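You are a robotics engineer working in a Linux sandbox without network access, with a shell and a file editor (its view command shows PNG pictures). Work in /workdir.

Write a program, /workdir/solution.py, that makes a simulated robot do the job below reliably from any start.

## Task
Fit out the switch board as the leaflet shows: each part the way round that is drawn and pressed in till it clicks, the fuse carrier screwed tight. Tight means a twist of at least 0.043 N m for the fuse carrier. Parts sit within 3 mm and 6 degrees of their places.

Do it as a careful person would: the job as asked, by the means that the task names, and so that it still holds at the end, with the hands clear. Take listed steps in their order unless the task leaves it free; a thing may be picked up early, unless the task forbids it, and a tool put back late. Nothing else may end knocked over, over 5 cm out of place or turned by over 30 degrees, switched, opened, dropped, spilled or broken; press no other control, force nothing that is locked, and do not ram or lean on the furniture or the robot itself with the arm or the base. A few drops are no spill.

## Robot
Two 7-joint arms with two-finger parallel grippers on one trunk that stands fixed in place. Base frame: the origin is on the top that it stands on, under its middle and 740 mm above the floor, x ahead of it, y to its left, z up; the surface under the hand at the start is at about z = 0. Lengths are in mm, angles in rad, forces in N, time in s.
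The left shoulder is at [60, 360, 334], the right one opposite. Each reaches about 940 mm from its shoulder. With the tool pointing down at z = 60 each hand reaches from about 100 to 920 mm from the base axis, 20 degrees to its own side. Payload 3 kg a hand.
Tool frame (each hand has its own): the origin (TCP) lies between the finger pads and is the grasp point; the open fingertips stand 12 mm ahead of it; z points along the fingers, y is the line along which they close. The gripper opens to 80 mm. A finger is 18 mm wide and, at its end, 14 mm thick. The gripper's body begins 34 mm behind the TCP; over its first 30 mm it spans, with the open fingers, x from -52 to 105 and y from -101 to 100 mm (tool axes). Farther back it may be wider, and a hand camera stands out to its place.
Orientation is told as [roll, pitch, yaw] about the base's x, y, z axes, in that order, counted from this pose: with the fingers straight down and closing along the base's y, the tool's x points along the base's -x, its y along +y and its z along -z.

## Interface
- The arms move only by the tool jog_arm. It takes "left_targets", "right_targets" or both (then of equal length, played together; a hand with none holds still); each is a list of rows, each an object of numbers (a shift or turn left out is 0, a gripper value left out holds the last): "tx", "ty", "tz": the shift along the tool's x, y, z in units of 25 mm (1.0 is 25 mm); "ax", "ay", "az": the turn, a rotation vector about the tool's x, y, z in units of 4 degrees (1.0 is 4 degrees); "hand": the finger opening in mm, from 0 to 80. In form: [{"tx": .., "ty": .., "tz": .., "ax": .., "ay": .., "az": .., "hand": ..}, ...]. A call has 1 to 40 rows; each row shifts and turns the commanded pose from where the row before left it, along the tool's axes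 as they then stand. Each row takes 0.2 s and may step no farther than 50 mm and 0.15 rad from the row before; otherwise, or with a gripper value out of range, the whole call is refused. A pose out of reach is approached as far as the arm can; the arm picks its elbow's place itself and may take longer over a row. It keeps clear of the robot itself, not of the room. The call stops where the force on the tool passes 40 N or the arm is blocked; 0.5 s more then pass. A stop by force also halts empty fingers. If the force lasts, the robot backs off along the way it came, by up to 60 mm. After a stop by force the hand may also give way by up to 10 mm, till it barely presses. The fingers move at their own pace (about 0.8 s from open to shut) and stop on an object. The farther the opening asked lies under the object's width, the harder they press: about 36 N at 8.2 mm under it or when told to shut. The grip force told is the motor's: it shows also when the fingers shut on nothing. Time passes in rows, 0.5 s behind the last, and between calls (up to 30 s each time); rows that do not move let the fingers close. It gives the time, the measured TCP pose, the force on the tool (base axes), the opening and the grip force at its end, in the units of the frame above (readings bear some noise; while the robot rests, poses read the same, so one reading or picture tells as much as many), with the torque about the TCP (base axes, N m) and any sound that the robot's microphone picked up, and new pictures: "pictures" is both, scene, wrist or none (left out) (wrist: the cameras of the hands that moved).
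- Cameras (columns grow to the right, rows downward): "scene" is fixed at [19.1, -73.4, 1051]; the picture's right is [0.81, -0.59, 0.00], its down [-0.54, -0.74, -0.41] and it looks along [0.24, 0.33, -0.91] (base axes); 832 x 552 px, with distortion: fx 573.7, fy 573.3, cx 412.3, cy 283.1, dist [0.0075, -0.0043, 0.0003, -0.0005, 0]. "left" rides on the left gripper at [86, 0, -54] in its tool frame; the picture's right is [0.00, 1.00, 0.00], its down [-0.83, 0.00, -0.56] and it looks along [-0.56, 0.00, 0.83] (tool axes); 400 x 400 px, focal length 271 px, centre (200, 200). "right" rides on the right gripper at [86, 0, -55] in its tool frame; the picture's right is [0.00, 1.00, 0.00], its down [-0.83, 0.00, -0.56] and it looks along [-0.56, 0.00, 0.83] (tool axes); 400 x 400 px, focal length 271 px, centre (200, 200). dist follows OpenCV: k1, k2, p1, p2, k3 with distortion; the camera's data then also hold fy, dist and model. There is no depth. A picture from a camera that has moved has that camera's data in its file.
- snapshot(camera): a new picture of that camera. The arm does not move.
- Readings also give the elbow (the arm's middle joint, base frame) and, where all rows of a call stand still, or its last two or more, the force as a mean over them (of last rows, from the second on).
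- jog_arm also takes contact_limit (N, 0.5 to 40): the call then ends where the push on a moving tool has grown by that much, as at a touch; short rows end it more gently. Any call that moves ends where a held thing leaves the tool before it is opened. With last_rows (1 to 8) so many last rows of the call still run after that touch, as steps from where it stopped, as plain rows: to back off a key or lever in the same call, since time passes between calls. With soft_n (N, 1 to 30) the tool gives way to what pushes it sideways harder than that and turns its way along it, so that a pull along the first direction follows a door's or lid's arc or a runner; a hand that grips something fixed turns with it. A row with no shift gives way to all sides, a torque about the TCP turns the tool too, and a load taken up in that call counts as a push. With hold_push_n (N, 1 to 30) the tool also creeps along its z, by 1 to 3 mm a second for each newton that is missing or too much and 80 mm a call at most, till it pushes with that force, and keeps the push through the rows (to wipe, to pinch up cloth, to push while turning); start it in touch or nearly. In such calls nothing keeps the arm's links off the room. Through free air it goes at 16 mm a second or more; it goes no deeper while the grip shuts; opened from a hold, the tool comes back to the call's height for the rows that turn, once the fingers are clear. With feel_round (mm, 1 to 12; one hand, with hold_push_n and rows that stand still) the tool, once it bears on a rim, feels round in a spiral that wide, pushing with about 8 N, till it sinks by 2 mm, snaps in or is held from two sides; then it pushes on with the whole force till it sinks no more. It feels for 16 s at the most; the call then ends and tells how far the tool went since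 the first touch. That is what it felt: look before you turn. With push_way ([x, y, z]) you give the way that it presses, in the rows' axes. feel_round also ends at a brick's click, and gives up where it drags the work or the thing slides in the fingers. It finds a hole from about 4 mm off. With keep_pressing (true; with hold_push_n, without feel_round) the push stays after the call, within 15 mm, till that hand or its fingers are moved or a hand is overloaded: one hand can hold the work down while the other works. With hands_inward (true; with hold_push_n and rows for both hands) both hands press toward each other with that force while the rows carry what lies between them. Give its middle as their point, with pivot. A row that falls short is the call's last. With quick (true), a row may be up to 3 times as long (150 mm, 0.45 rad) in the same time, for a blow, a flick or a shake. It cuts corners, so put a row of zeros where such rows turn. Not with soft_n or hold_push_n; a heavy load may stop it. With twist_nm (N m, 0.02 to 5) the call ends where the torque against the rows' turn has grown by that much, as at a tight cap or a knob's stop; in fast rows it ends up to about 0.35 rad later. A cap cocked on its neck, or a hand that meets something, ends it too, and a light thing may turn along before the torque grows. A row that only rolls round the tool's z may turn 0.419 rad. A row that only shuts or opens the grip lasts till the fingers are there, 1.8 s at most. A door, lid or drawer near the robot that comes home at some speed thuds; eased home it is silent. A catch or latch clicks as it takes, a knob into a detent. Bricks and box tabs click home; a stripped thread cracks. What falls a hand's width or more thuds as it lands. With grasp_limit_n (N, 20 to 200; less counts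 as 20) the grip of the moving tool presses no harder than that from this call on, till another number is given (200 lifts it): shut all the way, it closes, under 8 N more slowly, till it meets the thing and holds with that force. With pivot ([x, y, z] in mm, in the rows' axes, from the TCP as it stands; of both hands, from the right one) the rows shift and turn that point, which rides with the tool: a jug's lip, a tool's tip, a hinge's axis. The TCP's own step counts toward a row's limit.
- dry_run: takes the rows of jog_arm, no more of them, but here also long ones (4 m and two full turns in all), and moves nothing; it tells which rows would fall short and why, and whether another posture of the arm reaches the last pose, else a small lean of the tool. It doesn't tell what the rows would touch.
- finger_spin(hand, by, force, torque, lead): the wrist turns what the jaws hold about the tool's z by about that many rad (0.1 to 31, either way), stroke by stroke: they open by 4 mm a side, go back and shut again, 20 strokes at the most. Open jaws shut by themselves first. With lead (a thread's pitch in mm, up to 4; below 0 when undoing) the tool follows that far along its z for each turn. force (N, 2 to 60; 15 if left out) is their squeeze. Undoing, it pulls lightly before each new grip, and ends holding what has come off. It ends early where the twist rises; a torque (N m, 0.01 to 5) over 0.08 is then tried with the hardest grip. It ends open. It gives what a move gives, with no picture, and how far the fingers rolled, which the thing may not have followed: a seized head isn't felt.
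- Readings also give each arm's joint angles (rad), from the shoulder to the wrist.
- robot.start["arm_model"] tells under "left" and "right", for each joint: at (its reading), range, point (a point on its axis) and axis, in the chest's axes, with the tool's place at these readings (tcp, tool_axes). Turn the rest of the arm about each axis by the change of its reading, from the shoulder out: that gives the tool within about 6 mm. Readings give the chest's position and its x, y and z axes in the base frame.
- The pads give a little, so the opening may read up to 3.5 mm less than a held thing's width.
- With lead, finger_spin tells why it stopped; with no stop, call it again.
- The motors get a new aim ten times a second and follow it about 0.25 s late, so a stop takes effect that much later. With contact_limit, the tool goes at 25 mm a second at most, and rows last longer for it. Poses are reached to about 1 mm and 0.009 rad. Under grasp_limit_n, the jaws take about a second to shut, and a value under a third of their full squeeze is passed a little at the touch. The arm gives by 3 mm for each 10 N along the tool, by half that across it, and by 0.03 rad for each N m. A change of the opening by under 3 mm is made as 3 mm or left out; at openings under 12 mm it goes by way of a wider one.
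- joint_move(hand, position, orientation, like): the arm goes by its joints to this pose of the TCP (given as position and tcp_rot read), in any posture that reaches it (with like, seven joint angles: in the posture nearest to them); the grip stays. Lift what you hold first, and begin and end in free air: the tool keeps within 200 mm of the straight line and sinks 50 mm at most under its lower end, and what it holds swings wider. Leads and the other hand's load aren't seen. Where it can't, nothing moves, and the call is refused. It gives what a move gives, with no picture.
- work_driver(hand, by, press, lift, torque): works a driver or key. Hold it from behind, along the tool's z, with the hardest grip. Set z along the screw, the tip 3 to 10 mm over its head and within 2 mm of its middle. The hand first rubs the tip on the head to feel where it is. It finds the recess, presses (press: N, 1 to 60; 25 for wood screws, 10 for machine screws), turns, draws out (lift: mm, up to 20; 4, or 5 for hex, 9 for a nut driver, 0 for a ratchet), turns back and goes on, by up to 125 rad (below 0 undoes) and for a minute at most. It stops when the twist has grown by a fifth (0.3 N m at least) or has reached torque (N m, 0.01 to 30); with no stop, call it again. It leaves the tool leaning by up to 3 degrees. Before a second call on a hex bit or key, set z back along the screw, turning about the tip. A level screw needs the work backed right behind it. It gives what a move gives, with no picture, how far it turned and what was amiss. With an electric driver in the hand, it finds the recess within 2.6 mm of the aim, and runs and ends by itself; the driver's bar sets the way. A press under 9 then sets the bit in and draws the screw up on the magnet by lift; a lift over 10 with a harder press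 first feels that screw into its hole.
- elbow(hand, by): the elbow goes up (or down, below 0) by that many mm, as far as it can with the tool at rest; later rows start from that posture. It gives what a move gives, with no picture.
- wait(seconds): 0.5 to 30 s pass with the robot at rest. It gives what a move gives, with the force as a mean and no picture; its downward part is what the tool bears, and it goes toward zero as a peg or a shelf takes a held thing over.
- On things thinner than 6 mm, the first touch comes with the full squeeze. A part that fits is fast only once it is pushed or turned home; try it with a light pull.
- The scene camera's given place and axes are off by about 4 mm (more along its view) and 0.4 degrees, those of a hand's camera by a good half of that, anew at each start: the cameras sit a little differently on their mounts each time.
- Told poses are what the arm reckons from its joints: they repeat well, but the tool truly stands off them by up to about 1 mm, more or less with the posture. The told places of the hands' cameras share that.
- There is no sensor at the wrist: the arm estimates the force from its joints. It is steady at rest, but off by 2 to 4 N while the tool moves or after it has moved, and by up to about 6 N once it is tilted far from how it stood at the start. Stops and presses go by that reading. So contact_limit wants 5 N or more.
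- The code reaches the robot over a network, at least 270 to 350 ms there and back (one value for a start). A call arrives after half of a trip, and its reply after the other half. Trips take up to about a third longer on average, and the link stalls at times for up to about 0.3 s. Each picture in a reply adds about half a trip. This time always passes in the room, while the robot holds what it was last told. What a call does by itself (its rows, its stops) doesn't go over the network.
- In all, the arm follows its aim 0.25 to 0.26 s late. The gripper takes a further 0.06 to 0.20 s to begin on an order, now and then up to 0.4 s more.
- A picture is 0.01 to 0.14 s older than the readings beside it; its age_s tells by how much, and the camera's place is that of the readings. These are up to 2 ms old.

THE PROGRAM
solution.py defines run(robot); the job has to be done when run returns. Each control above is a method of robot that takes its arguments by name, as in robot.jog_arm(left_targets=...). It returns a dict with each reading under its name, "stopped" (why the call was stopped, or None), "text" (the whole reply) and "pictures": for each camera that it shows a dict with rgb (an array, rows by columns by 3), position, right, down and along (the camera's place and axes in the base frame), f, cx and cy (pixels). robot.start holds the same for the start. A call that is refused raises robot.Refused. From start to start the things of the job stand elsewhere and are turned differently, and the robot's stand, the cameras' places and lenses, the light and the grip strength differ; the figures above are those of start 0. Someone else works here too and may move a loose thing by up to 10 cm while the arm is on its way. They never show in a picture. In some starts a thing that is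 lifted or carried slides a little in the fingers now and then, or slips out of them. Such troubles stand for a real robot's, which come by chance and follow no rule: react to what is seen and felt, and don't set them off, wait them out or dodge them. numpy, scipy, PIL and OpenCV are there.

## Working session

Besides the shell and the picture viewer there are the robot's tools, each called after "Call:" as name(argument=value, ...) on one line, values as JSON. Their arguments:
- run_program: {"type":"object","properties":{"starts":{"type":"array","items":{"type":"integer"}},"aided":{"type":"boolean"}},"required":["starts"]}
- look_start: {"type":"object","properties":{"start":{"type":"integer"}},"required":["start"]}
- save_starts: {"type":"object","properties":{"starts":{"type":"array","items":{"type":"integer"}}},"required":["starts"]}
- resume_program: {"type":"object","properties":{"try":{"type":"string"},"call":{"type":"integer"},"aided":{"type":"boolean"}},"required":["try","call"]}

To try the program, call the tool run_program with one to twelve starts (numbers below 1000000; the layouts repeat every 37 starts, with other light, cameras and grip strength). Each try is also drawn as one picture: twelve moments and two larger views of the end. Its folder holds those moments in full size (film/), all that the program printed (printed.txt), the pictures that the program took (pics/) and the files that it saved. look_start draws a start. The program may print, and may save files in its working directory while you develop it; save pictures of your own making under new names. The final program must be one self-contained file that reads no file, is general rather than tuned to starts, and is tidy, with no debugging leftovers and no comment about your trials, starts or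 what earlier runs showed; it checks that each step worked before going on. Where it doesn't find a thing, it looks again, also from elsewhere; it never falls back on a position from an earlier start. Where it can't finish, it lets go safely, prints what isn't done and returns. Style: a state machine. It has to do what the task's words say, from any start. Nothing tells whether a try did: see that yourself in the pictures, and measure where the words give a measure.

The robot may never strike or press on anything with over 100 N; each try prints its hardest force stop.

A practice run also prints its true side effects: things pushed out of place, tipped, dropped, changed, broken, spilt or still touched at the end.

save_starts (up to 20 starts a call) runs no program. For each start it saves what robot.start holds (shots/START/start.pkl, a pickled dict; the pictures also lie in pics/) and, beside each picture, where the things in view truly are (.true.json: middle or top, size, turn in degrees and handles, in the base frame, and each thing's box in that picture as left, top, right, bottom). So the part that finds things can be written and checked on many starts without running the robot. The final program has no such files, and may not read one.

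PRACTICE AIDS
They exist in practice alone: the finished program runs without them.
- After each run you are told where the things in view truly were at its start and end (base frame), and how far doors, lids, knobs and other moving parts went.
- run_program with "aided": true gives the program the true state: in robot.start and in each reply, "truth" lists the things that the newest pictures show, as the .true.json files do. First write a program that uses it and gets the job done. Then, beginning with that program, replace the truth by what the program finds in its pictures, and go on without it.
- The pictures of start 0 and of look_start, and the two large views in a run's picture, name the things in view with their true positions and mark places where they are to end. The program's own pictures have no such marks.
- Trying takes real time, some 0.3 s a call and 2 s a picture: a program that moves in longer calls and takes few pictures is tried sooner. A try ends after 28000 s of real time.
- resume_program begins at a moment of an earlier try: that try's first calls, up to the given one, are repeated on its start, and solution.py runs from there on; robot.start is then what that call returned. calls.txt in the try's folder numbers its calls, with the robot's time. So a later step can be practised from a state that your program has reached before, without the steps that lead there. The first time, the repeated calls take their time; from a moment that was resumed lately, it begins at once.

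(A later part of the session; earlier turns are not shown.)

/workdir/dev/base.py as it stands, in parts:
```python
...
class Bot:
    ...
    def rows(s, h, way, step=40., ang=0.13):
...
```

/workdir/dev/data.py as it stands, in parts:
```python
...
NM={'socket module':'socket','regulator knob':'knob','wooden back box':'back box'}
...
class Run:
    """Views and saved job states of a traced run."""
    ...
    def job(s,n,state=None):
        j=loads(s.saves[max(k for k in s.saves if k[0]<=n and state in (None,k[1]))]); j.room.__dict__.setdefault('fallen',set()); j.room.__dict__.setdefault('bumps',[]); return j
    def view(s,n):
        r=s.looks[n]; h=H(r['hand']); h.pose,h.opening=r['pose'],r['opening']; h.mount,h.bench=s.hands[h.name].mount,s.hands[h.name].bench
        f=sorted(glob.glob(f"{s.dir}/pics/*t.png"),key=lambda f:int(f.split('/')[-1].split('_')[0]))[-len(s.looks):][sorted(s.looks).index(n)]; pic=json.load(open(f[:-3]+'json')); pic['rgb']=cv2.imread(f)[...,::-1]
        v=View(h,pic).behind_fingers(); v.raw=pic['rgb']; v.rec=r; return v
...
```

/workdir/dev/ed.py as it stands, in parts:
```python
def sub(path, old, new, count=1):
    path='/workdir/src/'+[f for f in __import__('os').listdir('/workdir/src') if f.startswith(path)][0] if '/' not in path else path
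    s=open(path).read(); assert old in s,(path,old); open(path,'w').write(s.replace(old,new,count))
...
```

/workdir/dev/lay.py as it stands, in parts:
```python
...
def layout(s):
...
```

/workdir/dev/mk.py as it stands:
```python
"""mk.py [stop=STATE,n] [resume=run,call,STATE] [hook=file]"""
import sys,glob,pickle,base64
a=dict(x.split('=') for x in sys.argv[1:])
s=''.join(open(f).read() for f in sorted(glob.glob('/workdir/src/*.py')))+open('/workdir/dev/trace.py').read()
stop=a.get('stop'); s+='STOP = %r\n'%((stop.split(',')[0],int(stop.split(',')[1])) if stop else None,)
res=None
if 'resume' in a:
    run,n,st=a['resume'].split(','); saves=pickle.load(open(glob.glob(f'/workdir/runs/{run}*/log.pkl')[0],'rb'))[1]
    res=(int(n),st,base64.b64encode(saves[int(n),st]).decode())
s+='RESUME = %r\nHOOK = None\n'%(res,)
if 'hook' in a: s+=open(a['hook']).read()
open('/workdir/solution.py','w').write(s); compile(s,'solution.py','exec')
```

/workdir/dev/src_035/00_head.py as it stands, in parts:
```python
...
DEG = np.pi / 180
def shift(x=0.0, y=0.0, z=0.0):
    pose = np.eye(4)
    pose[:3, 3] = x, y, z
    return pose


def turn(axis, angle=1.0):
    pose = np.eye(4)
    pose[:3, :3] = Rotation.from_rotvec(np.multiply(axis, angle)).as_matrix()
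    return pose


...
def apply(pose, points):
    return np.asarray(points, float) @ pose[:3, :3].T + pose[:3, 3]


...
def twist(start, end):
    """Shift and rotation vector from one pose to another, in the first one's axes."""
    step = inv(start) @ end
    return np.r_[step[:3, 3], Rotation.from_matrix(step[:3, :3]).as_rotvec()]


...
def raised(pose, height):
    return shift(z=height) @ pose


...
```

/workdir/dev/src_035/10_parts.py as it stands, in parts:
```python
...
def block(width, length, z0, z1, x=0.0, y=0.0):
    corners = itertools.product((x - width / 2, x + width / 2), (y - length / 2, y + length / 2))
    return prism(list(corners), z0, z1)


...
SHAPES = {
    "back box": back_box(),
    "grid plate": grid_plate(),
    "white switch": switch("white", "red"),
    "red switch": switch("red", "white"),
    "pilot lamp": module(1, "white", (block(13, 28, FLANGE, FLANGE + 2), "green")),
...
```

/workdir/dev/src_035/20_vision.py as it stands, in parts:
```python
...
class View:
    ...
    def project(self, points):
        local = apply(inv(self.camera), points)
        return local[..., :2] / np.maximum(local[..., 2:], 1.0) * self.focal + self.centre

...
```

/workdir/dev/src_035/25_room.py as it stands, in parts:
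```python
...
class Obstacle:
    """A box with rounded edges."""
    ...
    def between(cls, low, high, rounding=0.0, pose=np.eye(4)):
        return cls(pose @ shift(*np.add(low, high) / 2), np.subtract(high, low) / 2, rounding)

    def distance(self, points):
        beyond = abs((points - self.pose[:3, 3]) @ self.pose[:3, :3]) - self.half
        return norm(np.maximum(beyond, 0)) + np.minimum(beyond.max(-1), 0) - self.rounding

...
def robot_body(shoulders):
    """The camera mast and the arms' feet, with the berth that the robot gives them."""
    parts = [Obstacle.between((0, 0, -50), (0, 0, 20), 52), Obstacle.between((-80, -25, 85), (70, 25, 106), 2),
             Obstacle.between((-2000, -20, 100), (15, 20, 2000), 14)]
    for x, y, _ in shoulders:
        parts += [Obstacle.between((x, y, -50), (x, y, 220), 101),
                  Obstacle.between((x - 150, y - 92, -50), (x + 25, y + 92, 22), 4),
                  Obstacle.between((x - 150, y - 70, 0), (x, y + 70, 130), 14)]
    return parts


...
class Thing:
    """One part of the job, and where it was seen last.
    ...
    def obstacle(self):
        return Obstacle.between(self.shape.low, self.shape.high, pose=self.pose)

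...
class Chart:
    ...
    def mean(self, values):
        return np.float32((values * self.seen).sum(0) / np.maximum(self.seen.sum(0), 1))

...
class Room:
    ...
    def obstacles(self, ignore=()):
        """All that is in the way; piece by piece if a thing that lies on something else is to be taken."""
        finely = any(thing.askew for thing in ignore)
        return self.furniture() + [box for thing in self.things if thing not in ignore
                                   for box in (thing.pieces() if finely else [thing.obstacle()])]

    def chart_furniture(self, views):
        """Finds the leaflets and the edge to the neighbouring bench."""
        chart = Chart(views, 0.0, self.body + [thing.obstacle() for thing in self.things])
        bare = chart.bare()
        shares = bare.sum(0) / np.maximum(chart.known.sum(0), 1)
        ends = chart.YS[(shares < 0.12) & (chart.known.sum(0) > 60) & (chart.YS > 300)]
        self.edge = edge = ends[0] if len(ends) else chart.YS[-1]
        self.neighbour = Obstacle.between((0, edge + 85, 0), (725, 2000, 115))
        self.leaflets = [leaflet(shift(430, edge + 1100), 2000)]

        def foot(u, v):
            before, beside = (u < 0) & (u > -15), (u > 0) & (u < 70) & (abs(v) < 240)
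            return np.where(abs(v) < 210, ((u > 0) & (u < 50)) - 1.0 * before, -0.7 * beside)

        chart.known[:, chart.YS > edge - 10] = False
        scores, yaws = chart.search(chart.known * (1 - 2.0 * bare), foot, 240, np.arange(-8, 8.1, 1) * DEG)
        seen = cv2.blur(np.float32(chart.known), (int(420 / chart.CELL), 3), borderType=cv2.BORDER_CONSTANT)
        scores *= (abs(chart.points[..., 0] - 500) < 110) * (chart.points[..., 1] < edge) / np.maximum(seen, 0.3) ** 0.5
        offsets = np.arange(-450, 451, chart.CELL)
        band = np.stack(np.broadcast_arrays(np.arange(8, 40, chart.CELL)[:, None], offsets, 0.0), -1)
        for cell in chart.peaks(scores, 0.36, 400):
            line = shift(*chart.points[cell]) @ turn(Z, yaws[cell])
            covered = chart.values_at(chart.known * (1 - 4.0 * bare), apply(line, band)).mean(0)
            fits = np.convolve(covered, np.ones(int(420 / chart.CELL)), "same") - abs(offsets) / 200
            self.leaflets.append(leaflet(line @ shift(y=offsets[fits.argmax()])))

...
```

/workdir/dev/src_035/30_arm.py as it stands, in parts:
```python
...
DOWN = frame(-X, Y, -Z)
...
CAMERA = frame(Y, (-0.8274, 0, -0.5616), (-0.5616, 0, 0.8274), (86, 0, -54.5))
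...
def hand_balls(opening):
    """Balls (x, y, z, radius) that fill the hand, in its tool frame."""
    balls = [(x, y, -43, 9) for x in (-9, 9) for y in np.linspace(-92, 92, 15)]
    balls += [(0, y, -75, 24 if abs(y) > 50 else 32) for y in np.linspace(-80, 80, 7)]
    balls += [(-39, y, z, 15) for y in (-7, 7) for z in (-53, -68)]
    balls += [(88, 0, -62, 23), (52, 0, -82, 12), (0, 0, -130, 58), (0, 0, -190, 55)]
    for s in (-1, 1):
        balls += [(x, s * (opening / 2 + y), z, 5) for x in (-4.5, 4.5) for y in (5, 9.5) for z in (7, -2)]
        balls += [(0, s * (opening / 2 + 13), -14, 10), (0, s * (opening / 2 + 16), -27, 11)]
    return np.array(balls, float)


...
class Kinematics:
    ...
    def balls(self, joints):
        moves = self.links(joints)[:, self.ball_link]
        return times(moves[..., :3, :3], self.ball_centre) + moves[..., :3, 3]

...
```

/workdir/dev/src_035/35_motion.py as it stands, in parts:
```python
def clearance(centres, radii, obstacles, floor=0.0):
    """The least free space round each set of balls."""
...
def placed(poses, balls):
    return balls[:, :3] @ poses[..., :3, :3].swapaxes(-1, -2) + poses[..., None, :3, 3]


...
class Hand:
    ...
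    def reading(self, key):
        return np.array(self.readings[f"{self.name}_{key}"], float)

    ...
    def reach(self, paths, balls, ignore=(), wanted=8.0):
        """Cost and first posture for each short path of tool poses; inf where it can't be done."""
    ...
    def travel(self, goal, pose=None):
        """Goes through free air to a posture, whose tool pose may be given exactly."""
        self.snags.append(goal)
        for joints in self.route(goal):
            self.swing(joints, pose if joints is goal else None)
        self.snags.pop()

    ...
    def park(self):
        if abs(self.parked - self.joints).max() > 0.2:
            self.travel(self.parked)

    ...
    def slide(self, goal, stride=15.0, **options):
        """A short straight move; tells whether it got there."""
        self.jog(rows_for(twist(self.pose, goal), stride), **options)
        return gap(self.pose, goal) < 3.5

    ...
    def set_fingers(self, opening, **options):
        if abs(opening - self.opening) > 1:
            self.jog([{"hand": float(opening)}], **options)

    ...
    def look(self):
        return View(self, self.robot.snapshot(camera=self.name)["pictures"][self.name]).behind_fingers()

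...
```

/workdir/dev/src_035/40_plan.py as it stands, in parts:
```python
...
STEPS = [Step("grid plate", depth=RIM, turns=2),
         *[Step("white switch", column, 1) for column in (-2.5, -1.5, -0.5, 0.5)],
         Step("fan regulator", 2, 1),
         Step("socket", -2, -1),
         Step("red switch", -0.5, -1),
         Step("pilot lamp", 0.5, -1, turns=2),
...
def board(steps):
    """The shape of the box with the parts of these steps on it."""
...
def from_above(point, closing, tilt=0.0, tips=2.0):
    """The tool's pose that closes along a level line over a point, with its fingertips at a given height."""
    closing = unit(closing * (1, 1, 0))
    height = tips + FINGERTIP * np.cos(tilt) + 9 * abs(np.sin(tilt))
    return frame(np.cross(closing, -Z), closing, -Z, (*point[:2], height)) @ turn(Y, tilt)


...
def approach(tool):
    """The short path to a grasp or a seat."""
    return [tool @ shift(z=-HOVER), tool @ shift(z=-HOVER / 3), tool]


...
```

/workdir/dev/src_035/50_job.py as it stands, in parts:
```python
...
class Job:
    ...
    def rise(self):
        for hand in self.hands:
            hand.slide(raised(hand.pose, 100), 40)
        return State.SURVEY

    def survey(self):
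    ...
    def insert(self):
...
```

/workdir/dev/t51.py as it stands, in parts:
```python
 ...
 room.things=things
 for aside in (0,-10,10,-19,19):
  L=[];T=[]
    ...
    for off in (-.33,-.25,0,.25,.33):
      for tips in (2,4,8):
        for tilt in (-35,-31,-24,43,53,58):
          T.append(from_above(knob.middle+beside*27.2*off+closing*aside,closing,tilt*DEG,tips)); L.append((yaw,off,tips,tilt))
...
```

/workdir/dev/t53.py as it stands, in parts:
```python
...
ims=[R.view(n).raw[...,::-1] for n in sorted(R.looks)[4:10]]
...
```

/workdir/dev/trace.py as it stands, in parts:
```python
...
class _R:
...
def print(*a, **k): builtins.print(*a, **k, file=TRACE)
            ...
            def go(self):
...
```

View /workdir/tmp/a.png

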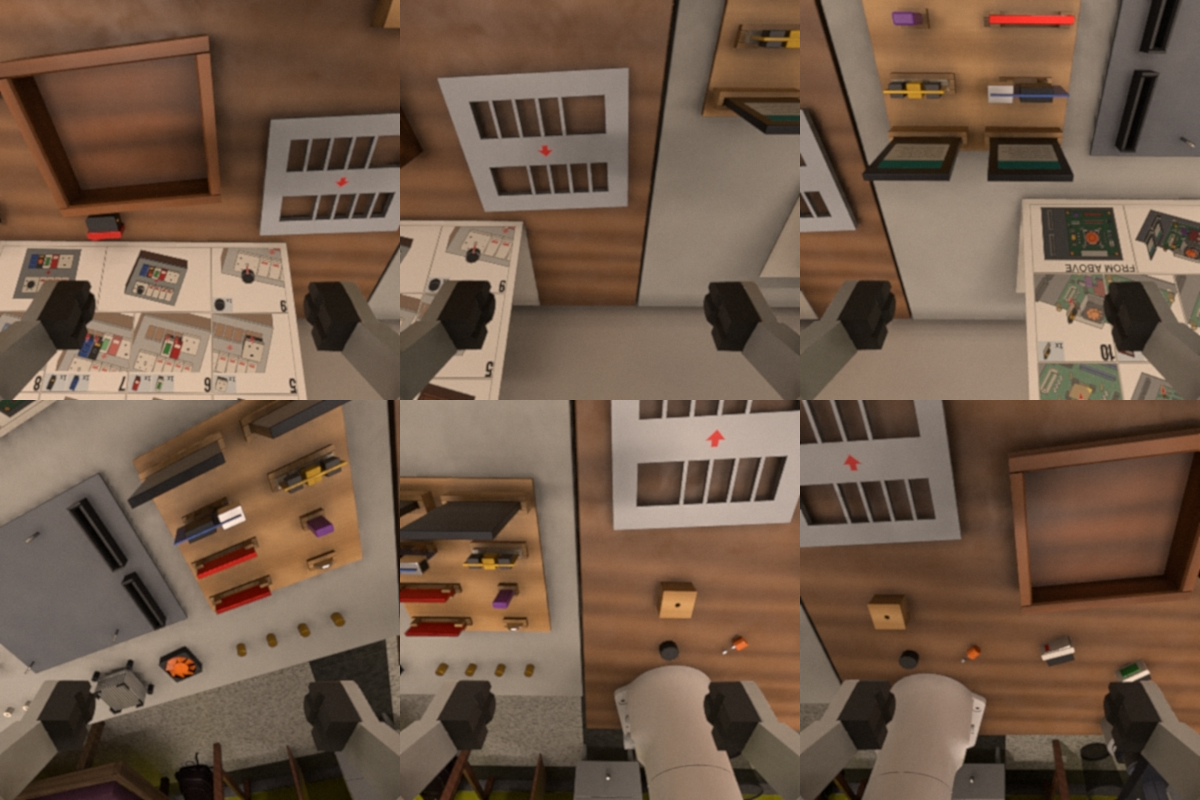

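```bash
cd /workdir && cat > dev/t54.py <<'EOF'
exec(open('dev/lay.py').read())
import os
for d in sorted(glob.glob('runs/03[2-8]*')):
    if not os.path.exists(d+'/log.pkl'): continue
    R=Run(d[5:]); job=R.job(9999)
    T={}
    for r in R.looks.values():
        for t in r['truth'] or []:
            if t['centre'][1]>job.room.edge and NM.get(t['name'],t['name']) not in SHAPES: T[t['name'],tuple(t['centre'])]=t
    near=[]
    for t in T.values():
        c,s=np.cos(t['yaw']*DEG),np.sin(t['yaw']*DEG); half=(abs(s)*t['size'][0]+abs(c)*t['size'][1])/2
        near.append((round(t['centre'][1]-half-job.room.edge),t['name'],t['centre'][0],t['foot_top_z'][1]))
    print(d,job.room.edge,sorted(near)[:5])
EOF
python3 dev/t54.py
cat > dev/h7.py <<'EOF'
def HOOK(job,R):
    job.rise(); job.survey()
    L,Rt=sorted(job.hands,key=lambda h:-h.side)
    room=job.room; rec=[]
    def probe(h,A,B,tag):
        P=h.pose; rows=[]
        s=twist(P,A); rows.append(dict(zip(("tx","ty","tz","ax","ay","az"),np.r_[s[:3]/25,s[3:]/(4*DEG)].tolist())))
        s=twist(A,B)/38; rows+=[dict(zip(("tx","ty","tz"),(s[:3]/25).tolist()))]*38
        r=R.r.dry_run(**{h.name+'_targets':rows}); t=r['text']
        print(h.name,tag,t[t.find('(row'):][:90] if '(row' in t else t[:40])
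    d=turn(Z,10*DEG)[:3,0]
    for h in (Rt,L):
        for yaw,tilt in ((0,-31),(0,-36),(-20,-36),(20,-36),(-35,-36),(180,53),(180,58),(205,58),(155,58),(180,62)):
            def pose(r): return shift(*(np.r_[60,360,19]+r*d))@turn(Z,(10+yaw+180)*DEG)@DOWN@turn(Y,tilt*DEG)
            A,B=pose(166),pose(90); H=raised(A,110)
            c,q=h.reach([[H,raised(A,60),raised(pose(140),15)]],hand_balls(42),ignore=room.things)
            if not np.isfinite(c[0]): print(h.name,yaw,tilt,'none'); continue
            try: job.go(h,q[0],H)
            except Setback as e: print(e); continue
            h.set_fingers(42)
            probe(h,A,B,(yaw,tilt))
            bs=hand_balls(42); print('    model limit',next((r for r in range(166,88,-1) if clearance(placed(pose(r)[None],bs),bs[:,3],[room.body[6]],-100)[0]<0),None))
    for h in job.hands: h.set_fingers(80)
    # the left camera, seen by the right one
    A=shift(400,120,250)@turn(Z,90*DEG)@DOWN@turn(Y,20*DEG)
    c,q=L.reach([[A]],L.balls()); print(c); job.go(L,q[0],A)
    cam=apply(L.pose,(92,0,-66)); print('cam',cam)
    opts=[]
    for yaw in range(0,360,15):
        for tilt in (-60,-45,-30,30,45,60):
            T=turn(Z,yaw*DEG)@DOWN@turn(Y,tilt*DEG); E=T@CAMERA
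            opts.append(shift(*(cam-E[:3,3]-E[:3,2]*210+E[:3,1]*50))@T)
    opts=np.array(opts); L.parked=L.joints
    c,q=Rt.reach(opts[:,None],Rt.balls(),wanted=25)
    for i in np.argsort(c)[:14:3]:
        if np.isfinite(c[i]):
            try: Rt.travel(q[i],opts[i]); Rt.look(); R.looks[-1]['other']=L.pose
            except Setback as e: print(e)
EOF
python3 dev/mk.py hook=dev/h7.py
```

```text
runs/032_start50 610.0 [(50, 'drive', 382.0, 108.0), (59, 'power module', 329.0, 51.0), (74, 'thumb nut', 123.0, 17.0), (150, 'drive', 382.0, 108.0)]
runs/032_start52 709.0 [(51, 'drive', 382.0, 108.0), (60, 'power module', 329.0, 51.0), (75, 'thumb nut', 123.0, 17.0), (78, 'wireless adaptor', 276.0, 48.0)]
runs/032_start53 706.0 [(54, 'drive', 382.0, 108.0), (63, 'power module', 329.0, 51.0), (80, 'wireless adaptor', 276.0, 48.0)]
runs/032_start92 811.0 [(49, 'drive', 382.0, 108.0), (58, 'power module', 329.0, 51.0), (74, 'coin cell', 223.0, 28.0), (76, 'wireless adaptor', 276.0, 48.0)]
runs/032_start93 808.0 [(52, 'drive', 382.0, 108.0)]
runs/032_start96 511.0 [(49, 'drive', 332.0, 108.0), (58, 'power module', 279.0, 51.0), (76, 'wireless adaptor', 226.0, 48.0), (149, 'drive', 332.0, 108.0), (149, 'network card', 279.0, 64.0)]
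runs/033_start53 709.0 [(51, 'drive', 382.0, 108.0), (60, 'power module', 329.0, 51.0), (75, 'thumb nut', 123.0, 17.0), (76, 'coin cell', 223.0, 28.0), (78, 'wireless adaptor', 276.0, 48.0)]
runs/033_start74 610.0 [(50, 'drive', 382.0, 108.0), (59, 'power module', 329.0, 51.0), (75, 'coin cell', 223.0, 28.0), (76, 'wireless adaptor', 276.0, 48.0), (150, 'drive', 382.0, 108.0)]
runs/033_start76 508.0 [(52, 'drive', 382.0, 108.0), (61, 'power module', 329.0, 51.0), (152, 'drive', 382.0, 108.0), (152, 'network card', 328.0, 64.0)]
runs/033_start79 808.0 [(52, 'drive', 382.0, 108.0), (61, 'power module', 329.0, 51.0), (78, 'wireless adaptor', 276.0, 48.0)]
runs/033_start82 511.0 [(39, 'card holder', 303.0, 28.0), (49, 'drive', 382.0, 108.0), (58, 'power module', 329.0, 51.0), (149, 'drive', 382.0, 108.0), (149, 'network card', 329.0, 64.0)]
runs/033_start93 808.0 [(52, 'drive', 382.0, 108.0), (61, 'power module', 329.0, 51.0)]
runs/034_start53 709.0 [(51, 'drive', 382.0, 108.0), (60, 'power module', 329.0, 51.0), (76, 'coin cell', 223.0, 28.0), (78, 'wireless adaptor', 276.0, 48.0)]
runs/034_start91 610.0 [(50, 'drive', 382.0, 108.0), (59, 'power module', 329.0, 51.0), (75, 'coin cell', 223.0, 28.0)]
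runs/034_start93 808.0 [(52, 'drive', 382.0, 108.0), (61, 'power module', 329.0, 51.0)]
runs/034_start94 508.0 [(52, 'drive', 382.0, 108.0), (61, 'power module', 329.0, 51.0), (77, 'coin cell', 223.0, 28.0), (78, 'wireless adaptor', 276.0, 48.0), (152, 'drive', 382.0, 108.0)]
runs/034_start95 508.0 [(52, 'drive', 382.0, 108.0), (61, 'power module', 329.0, 51.0), (78, 'wireless adaptor', 276.0, 48.0), (152, 'drive', 382.0, 108.0), (152, 'network card', 329.0, 64.0)]
runs/034_start97 460.0 [(50, 'drive', 382.0, 108.0), (59, 'power module', 329.0, 51.0), (75, 'coin cell', 223.0, 28.0), (150, 'drive', 382.0, 108.0), (150, 'network card', 328.0, 64.0)]
runs/035_start111 607.0 [(53, 'drive', 382.0, 108.0), (62, 'power module', 329.0, 51.0), (77, 'thumb nut', 123.0, 17.0), (78, 'coin cell', 223.0, 28.0), (80, 'wireless adaptor', 276.0, 48.0)]
runs/035_start114 511.0 [(49, 'drive', 382.0, 108.0), (58, 'power module', 329.0, 51.0), (74, 'coin cell', 223.0, 28.0), (149, 'drive', 382.0, 108.0), (149, 'network card', 329.0, 64.0)]
runs/035_start117 907.0 [(53, 'drive', 382.0, 108.0), (62, 'power module', 329.0, 51.0), (78, 'coin cell', 223.0, 28.0), (80, 'wireless adaptor', 276.0, 48.0)]
runs/035_start120 808.0 [(52, 'drive', 382.0, 108.0), (61, 'power module', 329.0, 51.0), (77, 'coin cell', 223.0, 28.0)]
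runs/035_start126 709.0 [(51, 'drive', 382.0, 108.0), (60, 'power module', 329.0, 51.0), (75, 'thumb nut', 123.0, 17.0), (76, 'coin cell', 223.0, 28.0)]
runs/035_start98 508.0 [(52, 'drive', 382.0, 108.0), (61, 'power module', 329.0, 51.0), (78, 'wireless adaptor', 276.0, 48.0), (152, 'drive', 382.0, 108.0), (152, 'network card', 329.0, 64.0)]
runs/038_start25 511.0 [(49, 'drive', 382.0, 108.0), (58, 'power module', 329.0, 51.0), (149, 'drive', 382.0, 108.0), (149, 'network card', 329.0, 64.0)]
```

Call:
run_program(starts=[25], aided=true)

```text
start 25: the program ran to its end; ended at 157 s after 70 calls; force stops 0; side effects: none; picture: runs/039_start25/film.png
truly, at the start (base frame, mm): wooden back box middle [378.0, 133.0, 25.0], turned -83.0 degrees; grid plate middle [440.0, 379.0, 8.0], turned -87.0 degrees; white switch middle [389.0, -179.0, 11.0], turned 99.0 degrees; white switch middle [265.0, -70.0, 11.0], turned -169.0 degrees; white switch middle [144.0, -167.0, 11.0], turned -86.0 degrees; white switch middle [190.0, 155.0, 11.0], turned -159.0 degrees; fan regulator middle [491.0, -86.0, 22.0], turned 172.0 degrees; socket module middle [518.0, -236.0, 16.0], turned 131.0 degrees; red switch middle [513.0, 79.0, 11.0], turned -176.0 degrees; pilot lamp middle [141.0, 31.0, 11.0], turned -140.0 degrees; fuse holder middle [308.0, -139.0, 11.0], turned -92.0 degrees; charging port middle [326.0, -21.0, 11.0], turned 167.0 degrees; fuse carrier middle [180.0, 286.0, 8.0], turned 136.0 degrees; leaflet middle [645.0, 124.0, 133.0], turned -90.0 degrees; drive middle [382.0, 595.0, 58.0], turned -180.0 degrees; fuse stand middle [263.0, 385.0, 12.0], turned -90.0 degrees
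truly, at the end (base frame, mm): wooden back box middle [378.0, 133.0, 25.0], turned -83.0 degrees; grid plate middle [440.0, 379.0, 8.0], turned -87.0 degrees; white switch middle [389.0, -179.0, 11.0], turned 99.0 degrees; white switch middle [265.0, -70.0, 11.0], turned -169.0 degrees; white switch middle [144.0, -167.0, 11.0], turned -86.0 degrees; white switch middle [190.0, 155.0, 11.0], turned -159.0 degrees; fan regulator middle [491.0, -86.0, 22.0], turned 172.0 degrees; socket module middle [518.0, -236.0, 16.0], turned 131.0 degrees; red switch middle [513.0, 79.0, 11.0], turned -176.0 degrees; pilot lamp middle [141.0, 31.0, 11.0], turned -140.0 degrees; fuse holder middle [308.0, -139.0, 11.0], turned -92.0 degrees; charging port middle [326.0, -21.0, 11.0], turned 167.0 degrees; fuse carrier middle [180.0, 286.0, 8.0], turned 136.0 degrees; regulator knob middle [170.0, 379.0, 8.0], turned 28.0 degrees; leaflet middle [645.0, 124.0, 133.0], turned -90.0 degrees; fuse stand middle [263.0, 385.0, 12.0], turned -90.0 degrees
END #59 157s fitted 0 cpu 11
```

```bash
cd /workdir && grep -v "^#" runs/039_start25/trace.txt | cut -c1-200 | head -70; cat > dev/t55.py <<'EOF'
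exec(open('dev/lay.py').read())
R=Run('039_start25'); ims=[]
for n,r in R.looks.items():
    if 'other' not in r: continue
    v=R.view(n); im=cv2.resize(np.uint8(255*(v.raw[...,::-1]/255)**.7),None,fx=4,fy=4,interpolation=cv2.INTER_CUBIC)
    C=r['other']@CAMERA; pts=apply(C,block(28,28,-23,-3))
    for p in v.project(pts): cv2.circle(im,tuple(np.int32((p+.5)*4)),3,(0,255,255),-1)
    m=np.clip(np.int32(v.project(pts).mean(0)*4),250,1350); ims.append(im[m[1]-250:m[1]+250,m[0]-250:m[0]+250])
print(len(ims)); cv2.imwrite('tmp/a.png',np.hstack(ims[:4]))
EOF
python3 dev/t55.py
```

```text
   things back box 377,132; grid plate 439,378; fan regulator 490,-86; socket 516,-235; fuse stand 261,384; fuse holder 307,-138; white switch 388,-178; white switch 144,-165; charging port 326,-20; w
right 0 -31 none
right 0 -36 none
right (-20, -36) (row 26: the arm would meet the robot's body; short by 4.0 mm and 0.0 rad; no clear postur
    model limit 120
right 20 -36 none
right (-35, -36) (row 25: the arm would meet the robot's body; short by 4.0 mm and 0.0 rad; no clear postur
    model limit 127
right 180 53 none
right 180 58 none
right 205 58 none
right (155, 58) (row 30: the arm would meet the robot's body; short by 5.0 mm and 0.0 rad; no clear postur
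    model limit 123
right 180 62 none
left 0 -31 none
left 0 -36 none
left -20 -36 none
left 20 -36 none
left -35 -36 none
left (180, 53) (row 26: the arm would meet the robot's body; short by 4.0 mm and 0.0 rad; no clear postur
    model limit 127
left (180, 58) (row 31: the arm would meet the robot's body; short by 5.0 mm and 0.0 rad; no clear postur
    model limit 118
left (205, 58) (row 30: the arm would meet the robot's body; short by 4.0 mm and 0.0 rad; no clear postur
    model limit 123
left (155, 58) (row 29: the arm would meet the robot's body; short by 3.0 mm and 0.0 rad; no clear postur
    model limit 123
left (180, 62) (row 35: the arm would meet the robot's body; short by 4.0 mm and 0.0 rad; no clear postur
    model limit 111
[0.81]
cam [399.67  56.13 343.25]
the right arm refused a move: it found no way there; nothing moved
END #59 157s fitted 0 cpu 11
4
```

View /workdir/tmp/a.png

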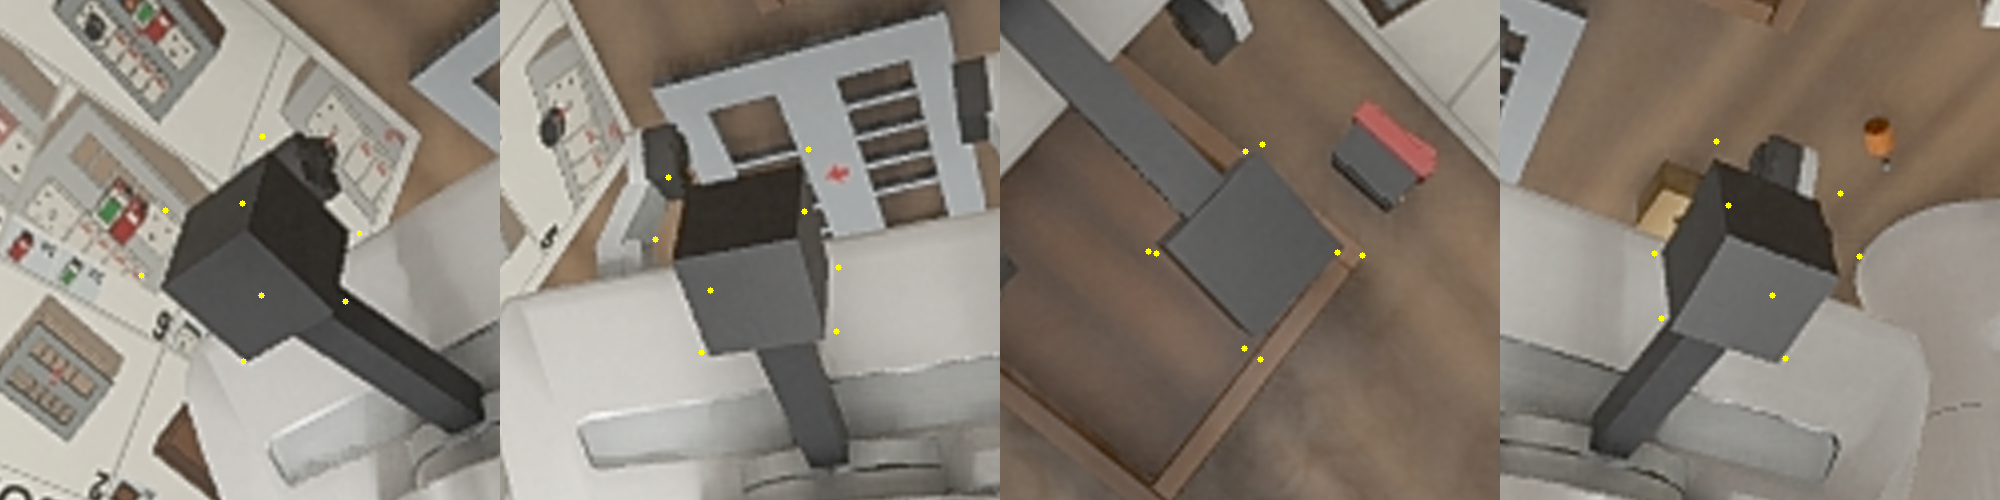

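```bash
cd /workdir; cat > dev/h8.py <<'EOF'
def HOOK(job,R):
    job.rise(); job.survey()
    room=job.room; room.neighbour=Obstacle.between((0,room.edge,0),(725,2000,115))
    cell=10; xs,ys=np.arange(150,480,cell),np.arange(-340,400,cell)
    pts=np.stack(np.broadcast_arrays(xs[:,None],ys,10.0),-1).reshape(-1,3)
    spare=np.min([o.distance(pts) for o in room.obstacles()],0)
    pts=pts[np.argsort(-spare)[:300:3]]
    for tilt in (0,50,55,60,65,-40):
        balls=hand_balls(20); cands=[]
        for p in pts:
            for yaw in range(0,360,30):
                T=from_above(p,turn(Z,yaw*DEG)[:3,0],tilt*DEG,0)
                low=(placed(T[None],balls)[0][:,2]-balls[:,3]).min()
                cands.append([raised(T,70-low),raised(T,1-low)])
        cands=np.array(cands)
        fr=clearance(placed(raised(cands[:,1],-5),balls),balls[:,3],room.obstacles(),floor=-100)
        cands=cands[np.argsort(-fr)[:80]]; fr=-np.sort(-fr)
        opts=[(c[i]-fr[i]/10,i,h,q[i]) for h in job.hands for c,q in [h.reach(cands,balls)] for i in [(c-fr[:80]/10).argmin()]]
        c,i,h,q=min(opts,key=lambda o:o[0])
        if not np.isfinite(c): print('no',tilt); continue
        job.go(h,q,cands[i,0]); h.set_fingers(20); h.slide(raised(cands[i,1],16),5,contact_limit=7)
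        h.slide(raised(h.pose,-30),0.8,contact_limit=6)
        P=h.pose; print('tilt',tilt,h.name,P[:3,3],'spare %.0f'%fr[i],'model first touch z %.1f'%(cands[i,1][2,3]-1),'tips would be %.1f'%(P[2,3]-from_above(P[:3,3],X,tilt*DEG,0)[2,3]),'F',h.reading('force'),'M',h.reading('wrist_torque'))
        h.slide(cands[i,0]); h.set_fingers(80)
    for x in job.hands: x.park()
EOF
python3 dev/mk.py hook=dev/h8.py
```

```text
(no output)
```

Call:
run_program(starts=[30], aided=true)

```text
start 30: the program ran to its end; ended at 139 s after 52 calls; force stops 0; side effects: none; picture: runs/040_start30/film.png
truly, at the start (base frame, mm): wooden back box middle [394.0, 415.0, 25.0], turned 69.0 degrees; grid plate middle [441.0, 643.0, 8.0], turned -91.0 degrees; white switch middle [421.0, 76.0, 11.0], turned -29.0 degrees; white switch middle [228.0, 453.0, 11.0], turned 180.0 degrees; white switch middle [392.0, 210.0, 11.0], turned 83.0 degrees; white switch middle [590.0, 179.0, 11.0], turned -94.0 degrees; fan regulator middle [216.0, 350.0, 22.0], turned 97.0 degrees; socket module middle [263.0, 69.0, 16.0], turned -78.0 degrees; red switch middle [521.0, 86.0, 11.0], turned -103.0 degrees; pilot lamp middle [188.0, 92.0, 11.0], turned -40.0 degrees; fuse holder middle [188.0, 217.0, 11.0], turned -47.0 degrees; charging port middle [339.0, 53.0, 11.0], turned 61.0 degrees; fuse carrier middle [189.0, 646.0, 8.0], turned -136.0 degrees; fuse stand middle [263.0, 685.0, 12.0], turned -90.0 degrees; wireless adaptor middle [276.0, 895.0, 28.0], turned -90.0 degrees; coin cell middle [223.0, 895.0, 18.0], turned -90.0 degrees
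truly, at the end (base frame, mm): wooden back box middle [394.0, 415.0, 25.0], turned 69.0 degrees; grid plate middle [441.0, 643.0, 8.0], turned -91.0 degrees; white switch middle [228.0, 453.0, 11.0], turned 180.0 degrees; white switch middle [590.0, 179.0, 11.0], turned -94.0 degrees; fan regulator middle [216.0, 350.0, 22.0], turned 97.0 degrees; socket module middle [263.0, 69.0, 16.0], turned -78.0 degrees; red switch middle [521.0, 86.0, 11.0], turned -103.0 degrees; pilot lamp middle [188.0, 92.0, 11.0], turned -40.0 degrees; fuse holder middle [188.0, 217.0, 11.0], turned -47.0 degrees; charging port middle [339.0, 53.0, 11.0], turned 61.0 degrees; fuse carrier middle [189.0, 646.0, 8.0], turned -136.0 degrees; key cap middle [250.0, -104.0, 7.0], turned -175.0 degrees; key cap middle [250.0, -49.0, 7.0], turned 8.0 degrees; key cap middle [302.0, -48.0, 7.0], turned -170.0 degrees; key cap middle [249.0, 4.0, 7.0], turned -78.0 degrees; key cap middle [357.0, -104.0, 7.0], turned -107.0 degrees
(most recent call last):
  File "solution.py", line 1455, in swing
    reply = self.call("joint_move", hand=self.name, position=aim[:3, 3].tolist(), orientation=angles.tolist(),
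                      like=joints.tolist())
  File "solution.py", line 1296, in call
    reply = getattr(self.robot, control)(**arguments)
  File "solution.py", line 2431, in call
    r = getattr(s.r, name)(**kw)
           ~~~~~~~~~~~~^^
Refused: it found no way there; nothing moved

During handling of the above exception, another exception occurred:

Traceback (most recent call last):
  File "solution.py", line 1455, in swing
    reply = self.call("joint_move", hand=self.name, position=aim[:3, 3].tolist(), orientation=angles.tolist(),
  File "solution.py", line 1296, in call
    reply = getattr(self.robot, control)(**arguments)
  File "solution.py", line 2431, in call
    r = getattr(s.r, name)(**kw)
Refused: it found no way there; nothing moved

During handling of the above exception, another exception occurred:

Traceback (most recent call last):
  File "solution.py", line 2516, in run
    HOOK(job, R) if HOOK else job.work()
    ~~~~^^^^^^^^
  File "solution.py", line 2547, in HOOK
    job.go(h,q,cands[i,0]); h.set_fingers(20); h.slide(raised(cands[i,1],16),5,contact_limit=7)
    ~~~~~~^^^^^^^^^^^^^^^^
  File "solution.py", line 2055, in go
    hand.travel(posture, pose)
    ~~~~~~~~~~~^^^^^^^^^^^^^^^
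  File "solution.py", line 1447, in travel
    self.swing(joints, pose if joints is goal else None)
    ~~~~~~~~~~^^^^^^^^^^^^^^^^^^^^^^^^^^^^^^^^^^^^^^^^^^
  File "solution.py", line 1462, in swing
    return self.swing(joints, pose, halvings - 1)
           ~~~~~~~~~~^^^^^^^^^^^^^^^^^^^^^^^^^^^^
  File "solution.py", line 1461, in swing
    self.swing((self.joints + joints) / 2, None, halvings - 1)
    ~~~~~~~~~~^^^^^^^^^^^^^^^^^^^^^^^^^^^^^^^^^^^^^^^^^^^^^^^^
  File "solution.py", line 1460, in swing
    raise Setback(f"the {self.name} arm refused a move: {refusal}")
<run_path>.Setback: the left arm refused a move: it found no way there; nothing moved
END #49 138s fitted 0 cpu 20
```

```bash
cd /workdir && grep -h "^tilt\|^no\|Error\|Setback" runs/04*_start30/trace.txt | cut -c1-220
```

```text
tilt 0 left [ 160.4 -100.2   12.4] spare 42 model first touch z 12.0 tips would be 0.4 F [0.  0.7 1.1] M [-0.25 -0.02  0.  ]
tilt 50 left [ 190.  -130.    14.3] spare 38 model first touch z 12.9 tips would be -0.3 F [-0.3 -0.5  0. ] M [-0.03 -0.05  0.23]
tilt 55 left [ 191.2 -130.2   16.4] spare 38 model first touch z 16.5 tips would be 2.1 F [ 1.2 -0.9  1.5] M [-0.02  0.14  0.22]
    raise Setback(f"the {self.name} arm refused a move: {refusal}")
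<run_path>.Setback: the left arm refused a move: it found no way there; nothing moved
```

```bash
cd /workdir && cat dev/ed.py; python3 - <<'EOF'
import sys; sys.path.insert(0,'dev')
from ed import *
sub('30','''    balls += [(88, 0, -62, 23), (52, 0, -82, 12), (0, 0, -130, 58), (0, 0, -190, 55)]
''','''    balls += [(*centre, 9) for centre in apply(CAMERA, block(12, 12, -23, -11))]
    balls += [(60, 0, -88, 14), (0, 0, -130, 58), (0, 0, -190, 55)]
''')
sub('25','edge + 85','edge + 46')
EOF
sed -i 's/for tilt in (-35,-31,-24,43,53,58)/for tilt in (-37,-35,-31,-24,43,53,55,57)/; s/for tips in (2,4,8)/for tips in (2,4,6)/; s/for aside in (0,-10,10,-19,19)/for aside in (0,)/; s/\[:5\]/[:14]/' dev/t51.py; python3 dev/t51.py
```

```text
def sub(path, old, new, count=1):
    path='/workdir/src/'+[f for f in __import__('os').listdir('/workdir/src') if f.startswith(path)][0] if '/' not in path else path
    s=open(path).read(); assert old in s,(path,old); open(path,'w').write(s.replace(old,new,count))
def cut(path, start, end, new):
    """replace from start (inclusive) to end (exclusive)"""
    path='/workdir/src/'+[f for f in __import__('os').listdir('/workdir/src') if f.startswith(path)][0]
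    s=open(path).read(); i=s.index(start); j=s.index(end,i+1) if end else len(s); open(path,'w').write(s[:i]+new+s[j:])
3 aside 0 4
    [300.     0.33   2.   -35.  ] free 0.4 floor 1.6 [inf inf]
    [300.     0.33   4.   -35.  ] free 0.4 floor 3.6 [inf inf]
    [300.     0.33   6.   -37.  ] free 0.3 floor 1.6 [inf inf]
    [300.     0.33   6.   -35.  ] free 0.4 floor 5.6 [inf inf]
2 aside 0 29
    [270.     0.33   2.   -35.  ] free 2.1 floor 1.6 [2.22  inf]
    [270.     0.33   6.   -37.  ] free 4.3 floor 1.6 [1.55  inf]
    [270.     0.33   4.   -35.  ] free 2.1 floor 3.6 [2.21  inf]
    [105.    -0.33   6.    57.  ] free 7.0 floor 1.2 [ inf 1.72]
    [270.     0.25   6.   -37.  ] free 2.2 floor 1.6 [2.1 inf]
    [105.    -0.25   6.    57.  ] free 4.8 floor 1.2 [ inf 2.28]
    [105.    -0.33   4.    55.  ] free 3.9 floor 1.7 [inf 2.6]
    [270.     0.33   6.   -35.  ] free 2.1 floor 5.6 [2.21  inf]
    [90.   -0.33  6.   57.  ] free 4.9 floor 1.2 [ inf 2.22]
    [105.    -0.25   4.    55.  ] free 1.7 floor 1.7 [ inf 3.17]
    [105.    -0.33   6.    55.  ] free 3.9 floor 3.7 [ inf 2.61]
    [90.   -0.33  4.   55.  ] free 3.4 floor 1.7 [ inf 3.26]
    [105.    -0.25   6.    55.  ] free 1.7 floor 3.7 [ inf 3.18]
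    [90.   -0.25  4.   55.  ] free 1.2 floor 1.7 [ inf 3.82]
```

```bash
cd /workdir && cat > dev/t56.py <<'EOF'
exec(open('dev/lay.py').read())
job=layout(25); room=job.room; P=job.planner
knob=Thing('knob',shift(170,379,0)); stand=next(t for t in room.things if t.kind=='fuse stand')
room.done=12; room.base.kind='board'; room.base.shape=board(STEPS[:12]); room.things=[room.base,stand,knob]
balls=hand_balls(42)
def show(yaw,off,tips,tilt):
    closing,beside=turn(Z,yaw*DEG)[:3,:2].T
    T=from_above(knob.middle+beside*27.2*off,closing,tilt*DEG,tips); path=np.array(approach(T))
    c=placed(path,balls); a=room.body[6].distance(c)-balls[:,3]; b=stand.obstacle().distance(c)-balls[:,3]
    H=[h.reach([[p] for p in path[[0,2]]],balls[:1]*0+(0,0,-60,1),room.things)[0] for h in job.hands]
    print(yaw,off,tips,tilt,'foot %.1f'%a.min(),balls[a.min(0).argmin()],'stand %.1f'%b.min(),b.min(1).argmin(),balls[b.min(0).argmin()],'floor %.1f'%(c[...,2]-balls[:,3]).min(),H)
for yaw in (45,52,60,75,120,127,135,142,150):
    for tips,tilt in ((6,57),(8,59)): show(yaw,-.3,tips,tilt)
for yaw in (240,247,255,262,292,300):
    for tips,tilt in ((2,-35),(6,-37)): show(yaw,.3,tips,tilt)
EOF
python3 dev/t56.py
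```

```text
45 -0.3 6 57 foot -17.6 [  4.5 -30.5   7.    5. ] stand 2.9 2 [ -9.    65.71 -43.     9.  ] floor 1.2 [array([0.55, 0.53]), array([1.29,  inf])]
45 -0.3 8 59 foot -17.6 [  4.5 -30.5   7.    5. ] stand 3.2 2 [ -9.    65.71 -43.     9.  ] floor 0.8 [array([0.55, 0.57]), array([1.17, 1.61])]
52 -0.3 6 57 foot -14.8 [  4.5 -30.5   7.    5. ] stand 2.9 2 [ -9.    65.71 -43.     9.  ] floor 1.2 [array([0.54, 0.54]), array([1.18, 1.68])]
52 -0.3 8 59 foot -14.8 [  4.5 -30.5   7.    5. ] stand 3.2 2 [ -9.    65.71 -43.     9.  ] floor 0.8 [array([0.54, 0.55]), array([0.95, 1.54])]
60 -0.3 6 57 foot -11.1 [  4.5 -30.5   7.    5. ] stand 2.8 2 [-39.   7. -53.  15.] floor 1.2 [array([0.5 , 0.53]), array([0.91, 1.58])]
60 -0.3 8 59 foot -11.1 [  4.5 -30.5   7.    5. ] stand 2.7 2 [-39.   7. -53.  15.] floor 0.8 [array([0.45, 0.54]), array([0.79, 1.49])]
75 -0.3 6 57 foot -3.5 [  4.5 -30.5   7.    5. ] stand -15.1 2 [-39.   7. -53.  15.] floor 1.2 [array([0.45, 0.47]), array([0.77, 1.47])]
75 -0.3 8 59 foot -3.5 [  4.5 -30.5   7.    5. ] stand -15.0 2 [-39.   7. -53.  15.] floor 0.8 [array([0.46, 0.45]), array([0.65, 1.38])]
120 -0.3 6 57 foot -1.0 [ 4.5 30.5  7.   5. ] stand -7.6 2 [-39.  -7. -53.  15.] floor 1.2 [array([inf, inf]), array([0.71, 1.42])]
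120 -0.3 8 59 foot -1.0 [ 4.5 30.5  7.   5. ] stand -7.6 2 [-39.  -7. -53.  15.] floor 0.8 [array([inf, inf]), array([0.6 , 1.33])]
127 -0.3 6 57 foot -4.7 [ 4.5 30.5  7.   5. ] stand 1.2 2 [-39.  -7. -53.  15.] floor 1.2 [array([inf, inf]), array([0.8 , 1.44])]
127 -0.3 8 59 foot -4.7 [ 4.5 30.5  7.   5. ] stand 1.2 2 [-39.  -7. -53.  15.] floor 0.8 [array([inf, inf]), array([0.68, 1.35])]
135 -0.3 6 57 foot -8.8 [ 4.5 30.5  7.   5. ] stand 2.9 2 [ -9.   -65.71 -43.     9.  ] floor 1.2 [array([inf, inf]), array([0.85, 1.5 ])]
135 -0.3 8 59 foot -8.8 [ 4.5 30.5  7.   5. ] stand 3.2 2 [ -9.   -65.71 -43.     9.  ] floor 0.8 [array([inf, inf]), array([0.75, 1.41])]
142 -0.3 6 57 foot -12.2 [ 4.5 30.5  7.   5. ] stand 2.9 2 [ -9.   -78.86 -43.     9.  ] floor 1.2 [array([inf, inf]), array([0.96, 1.57])]
142 -0.3 8 59 foot -12.2 [ 4.5 30.5  7.   5. ] stand 3.2 2 [ -9.   -78.86 -43.     9.  ] floor 0.8 [array([inf, inf]), array([0.83, 1.48])]
150 -0.3 6 57 foot -15.8 [ 4.5 30.5  7.   5. ] stand 2.9 2 [ -9. -92. -43.   9.] floor 1.2 [array([inf, inf]), array([1.21, 1.64])]
150 -0.3 8 59 foot -15.8 [ 4.5 30.5  7.   5. ] stand 3.2 2 [ -9. -92. -43.   9.] floor 0.8 [array([inf, inf]), array([0.98, 1.55])]
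240 0.3 2 -35 foot -10.6 [-4.5 30.5  7.   5. ] stand 16.9 2 [  9.   -52.57 -43.     9.  ] floor 1.6 [array([0.38, 0.7 ]), array([ inf, 2.77])]
240 0.3 6 -37 foot -10.6 [-4.5 30.5  7.   5. ] stand 19.1 2 [  9.   -52.57 -43.     9.  ] floor 1.6 [array([0.4 , 0.58]), array([ inf, 3.15])]
247 0.3 2 -35 foot -7.1 [-4.5 30.5  7.   5. ] stand 17.6 2 [ 87.21  -6.   -66.97   9.  ] floor 1.6 [array([0.37, 0.71]), array([ inf, 2.84])]
247 0.3 6 -37 foot -7.2 [-4.5 30.5  7.   5. ] stand 17.6 2 [ 87.21  -6.   -66.97   9.  ] floor 1.6 [array([0.39, 0.58]), array([ inf, 3.46])]
255 0.3 2 -35 foot -2.9 [-4.5 30.5  7.   5. ] stand 2.0 2 [ 87.21  -6.   -66.97   9.  ] floor 1.6 [array([0.36, 0.74]), array([ inf, 2.86])]
255 0.3 6 -37 foot -3.0 [-4.5 30.5  7.   5. ] stand 2.1 2 [ 87.21  -6.   -66.97   9.  ] floor 1.6 [array([0.37, 0.6 ]), array([inf, inf])]
262 0.3 2 -35 foot 0.1 [-39.   7. -53.  15.] stand -4.3 2 [ 87.21  -6.   -66.97   9.  ] floor 1.6 [array([0.35, 0.77]), array([ inf, 3.12])]
262 0.3 6 -37 foot 0.7 [-4.5 30.5  7.   5. ] stand -4.2 2 [ 87.21  -6.   -66.97   9.  ] floor 1.6 [array([0.36, 0.63]), array([inf, inf])]
292 0.3 2 -35 foot 0.9 [-39.  -7. -53.  15.] stand 3.6 2 [ 87.21   6.   -66.97   9.  ] floor 1.6 [array([inf, inf]), array([ inf, 3.33])]
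292 0.3 6 -37 foot 3.2 [-39.  -7. -53.  15.] stand 3.7 2 [ 87.21   6.   -66.97   9.  ] floor 1.6 [array([inf, inf]), array([inf, inf])]
300 0.3 2 -35 foot -0.4 [ -4.5 -30.5   7.    5. ] stand 18.8 2 [ 87.21   6.   -66.97   9.  ] floor 1.6 [array([inf, inf]), array([ inf, 3.06])]
300 0.3 6 -37 foot -0.5 [ -4.5 -30.5   7.    5. ] stand 18.9 2 [ 87.21   6.   -66.97   9.  ] floor 1.6 [array([inf, inf]), array([inf, inf])]
```

```bash
cd /workdir && python3 - <<'EOF'
import sys; sys.path.insert(0,'dev')
from ed import *
sub('25','Obstacle.between((x, y, -50), (x, y, 220), 101)','Obstacle.between((x, y, 58), (x, y, 220), 101)')
EOF
python3 dev/t51.py | head -16
```

```text
3 aside 0 7
    [255.     0.33   6.   -37.  ] free 2.0 floor 1.6 [2.15  inf]
    [300.     0.25   6.   -37.  ] free 0.7 floor 1.6 [inf inf]
    [300.     0.33   2.   -35.  ] free 0.6 floor 1.6 [inf inf]
    [300.     0.33   4.   -35.  ] free 0.6 floor 3.6 [inf inf]
    [300.     0.33   6.   -37.  ] free 2.8 floor 1.6 [inf inf]
    [300.     0.33   6.   -35.  ] free 0.6 floor 5.6 [inf inf]
    [315.     0.33   6.   -37.  ] free 0.1 floor 1.6 [inf inf]
2 aside 0 42
    [270.     0.33   2.   -35.  ] free 2.1 floor 1.6 [2.22  inf]
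    [75.   -0.33  6.   57.  ] free 4.0 floor 1.2 [1.45 2.56]
    [105.    -0.33   6.    57.  ] free 7.8 floor 1.2 [inf 1.5]
    [75.   -0.33  4.   55.  ] free 1.7 floor 1.7 [2.03 3.25]
    [270.     0.33   6.   -37.  ] free 4.3 floor 1.6 [1.55  inf]
    [90.   -0.33  6.   57.  ] free 7.3 floor 1.2 [ inf 1.61]
    [75.   -0.25  6.   57.  ] free 2.0 floor 1.2 [1.96 3.09]
```

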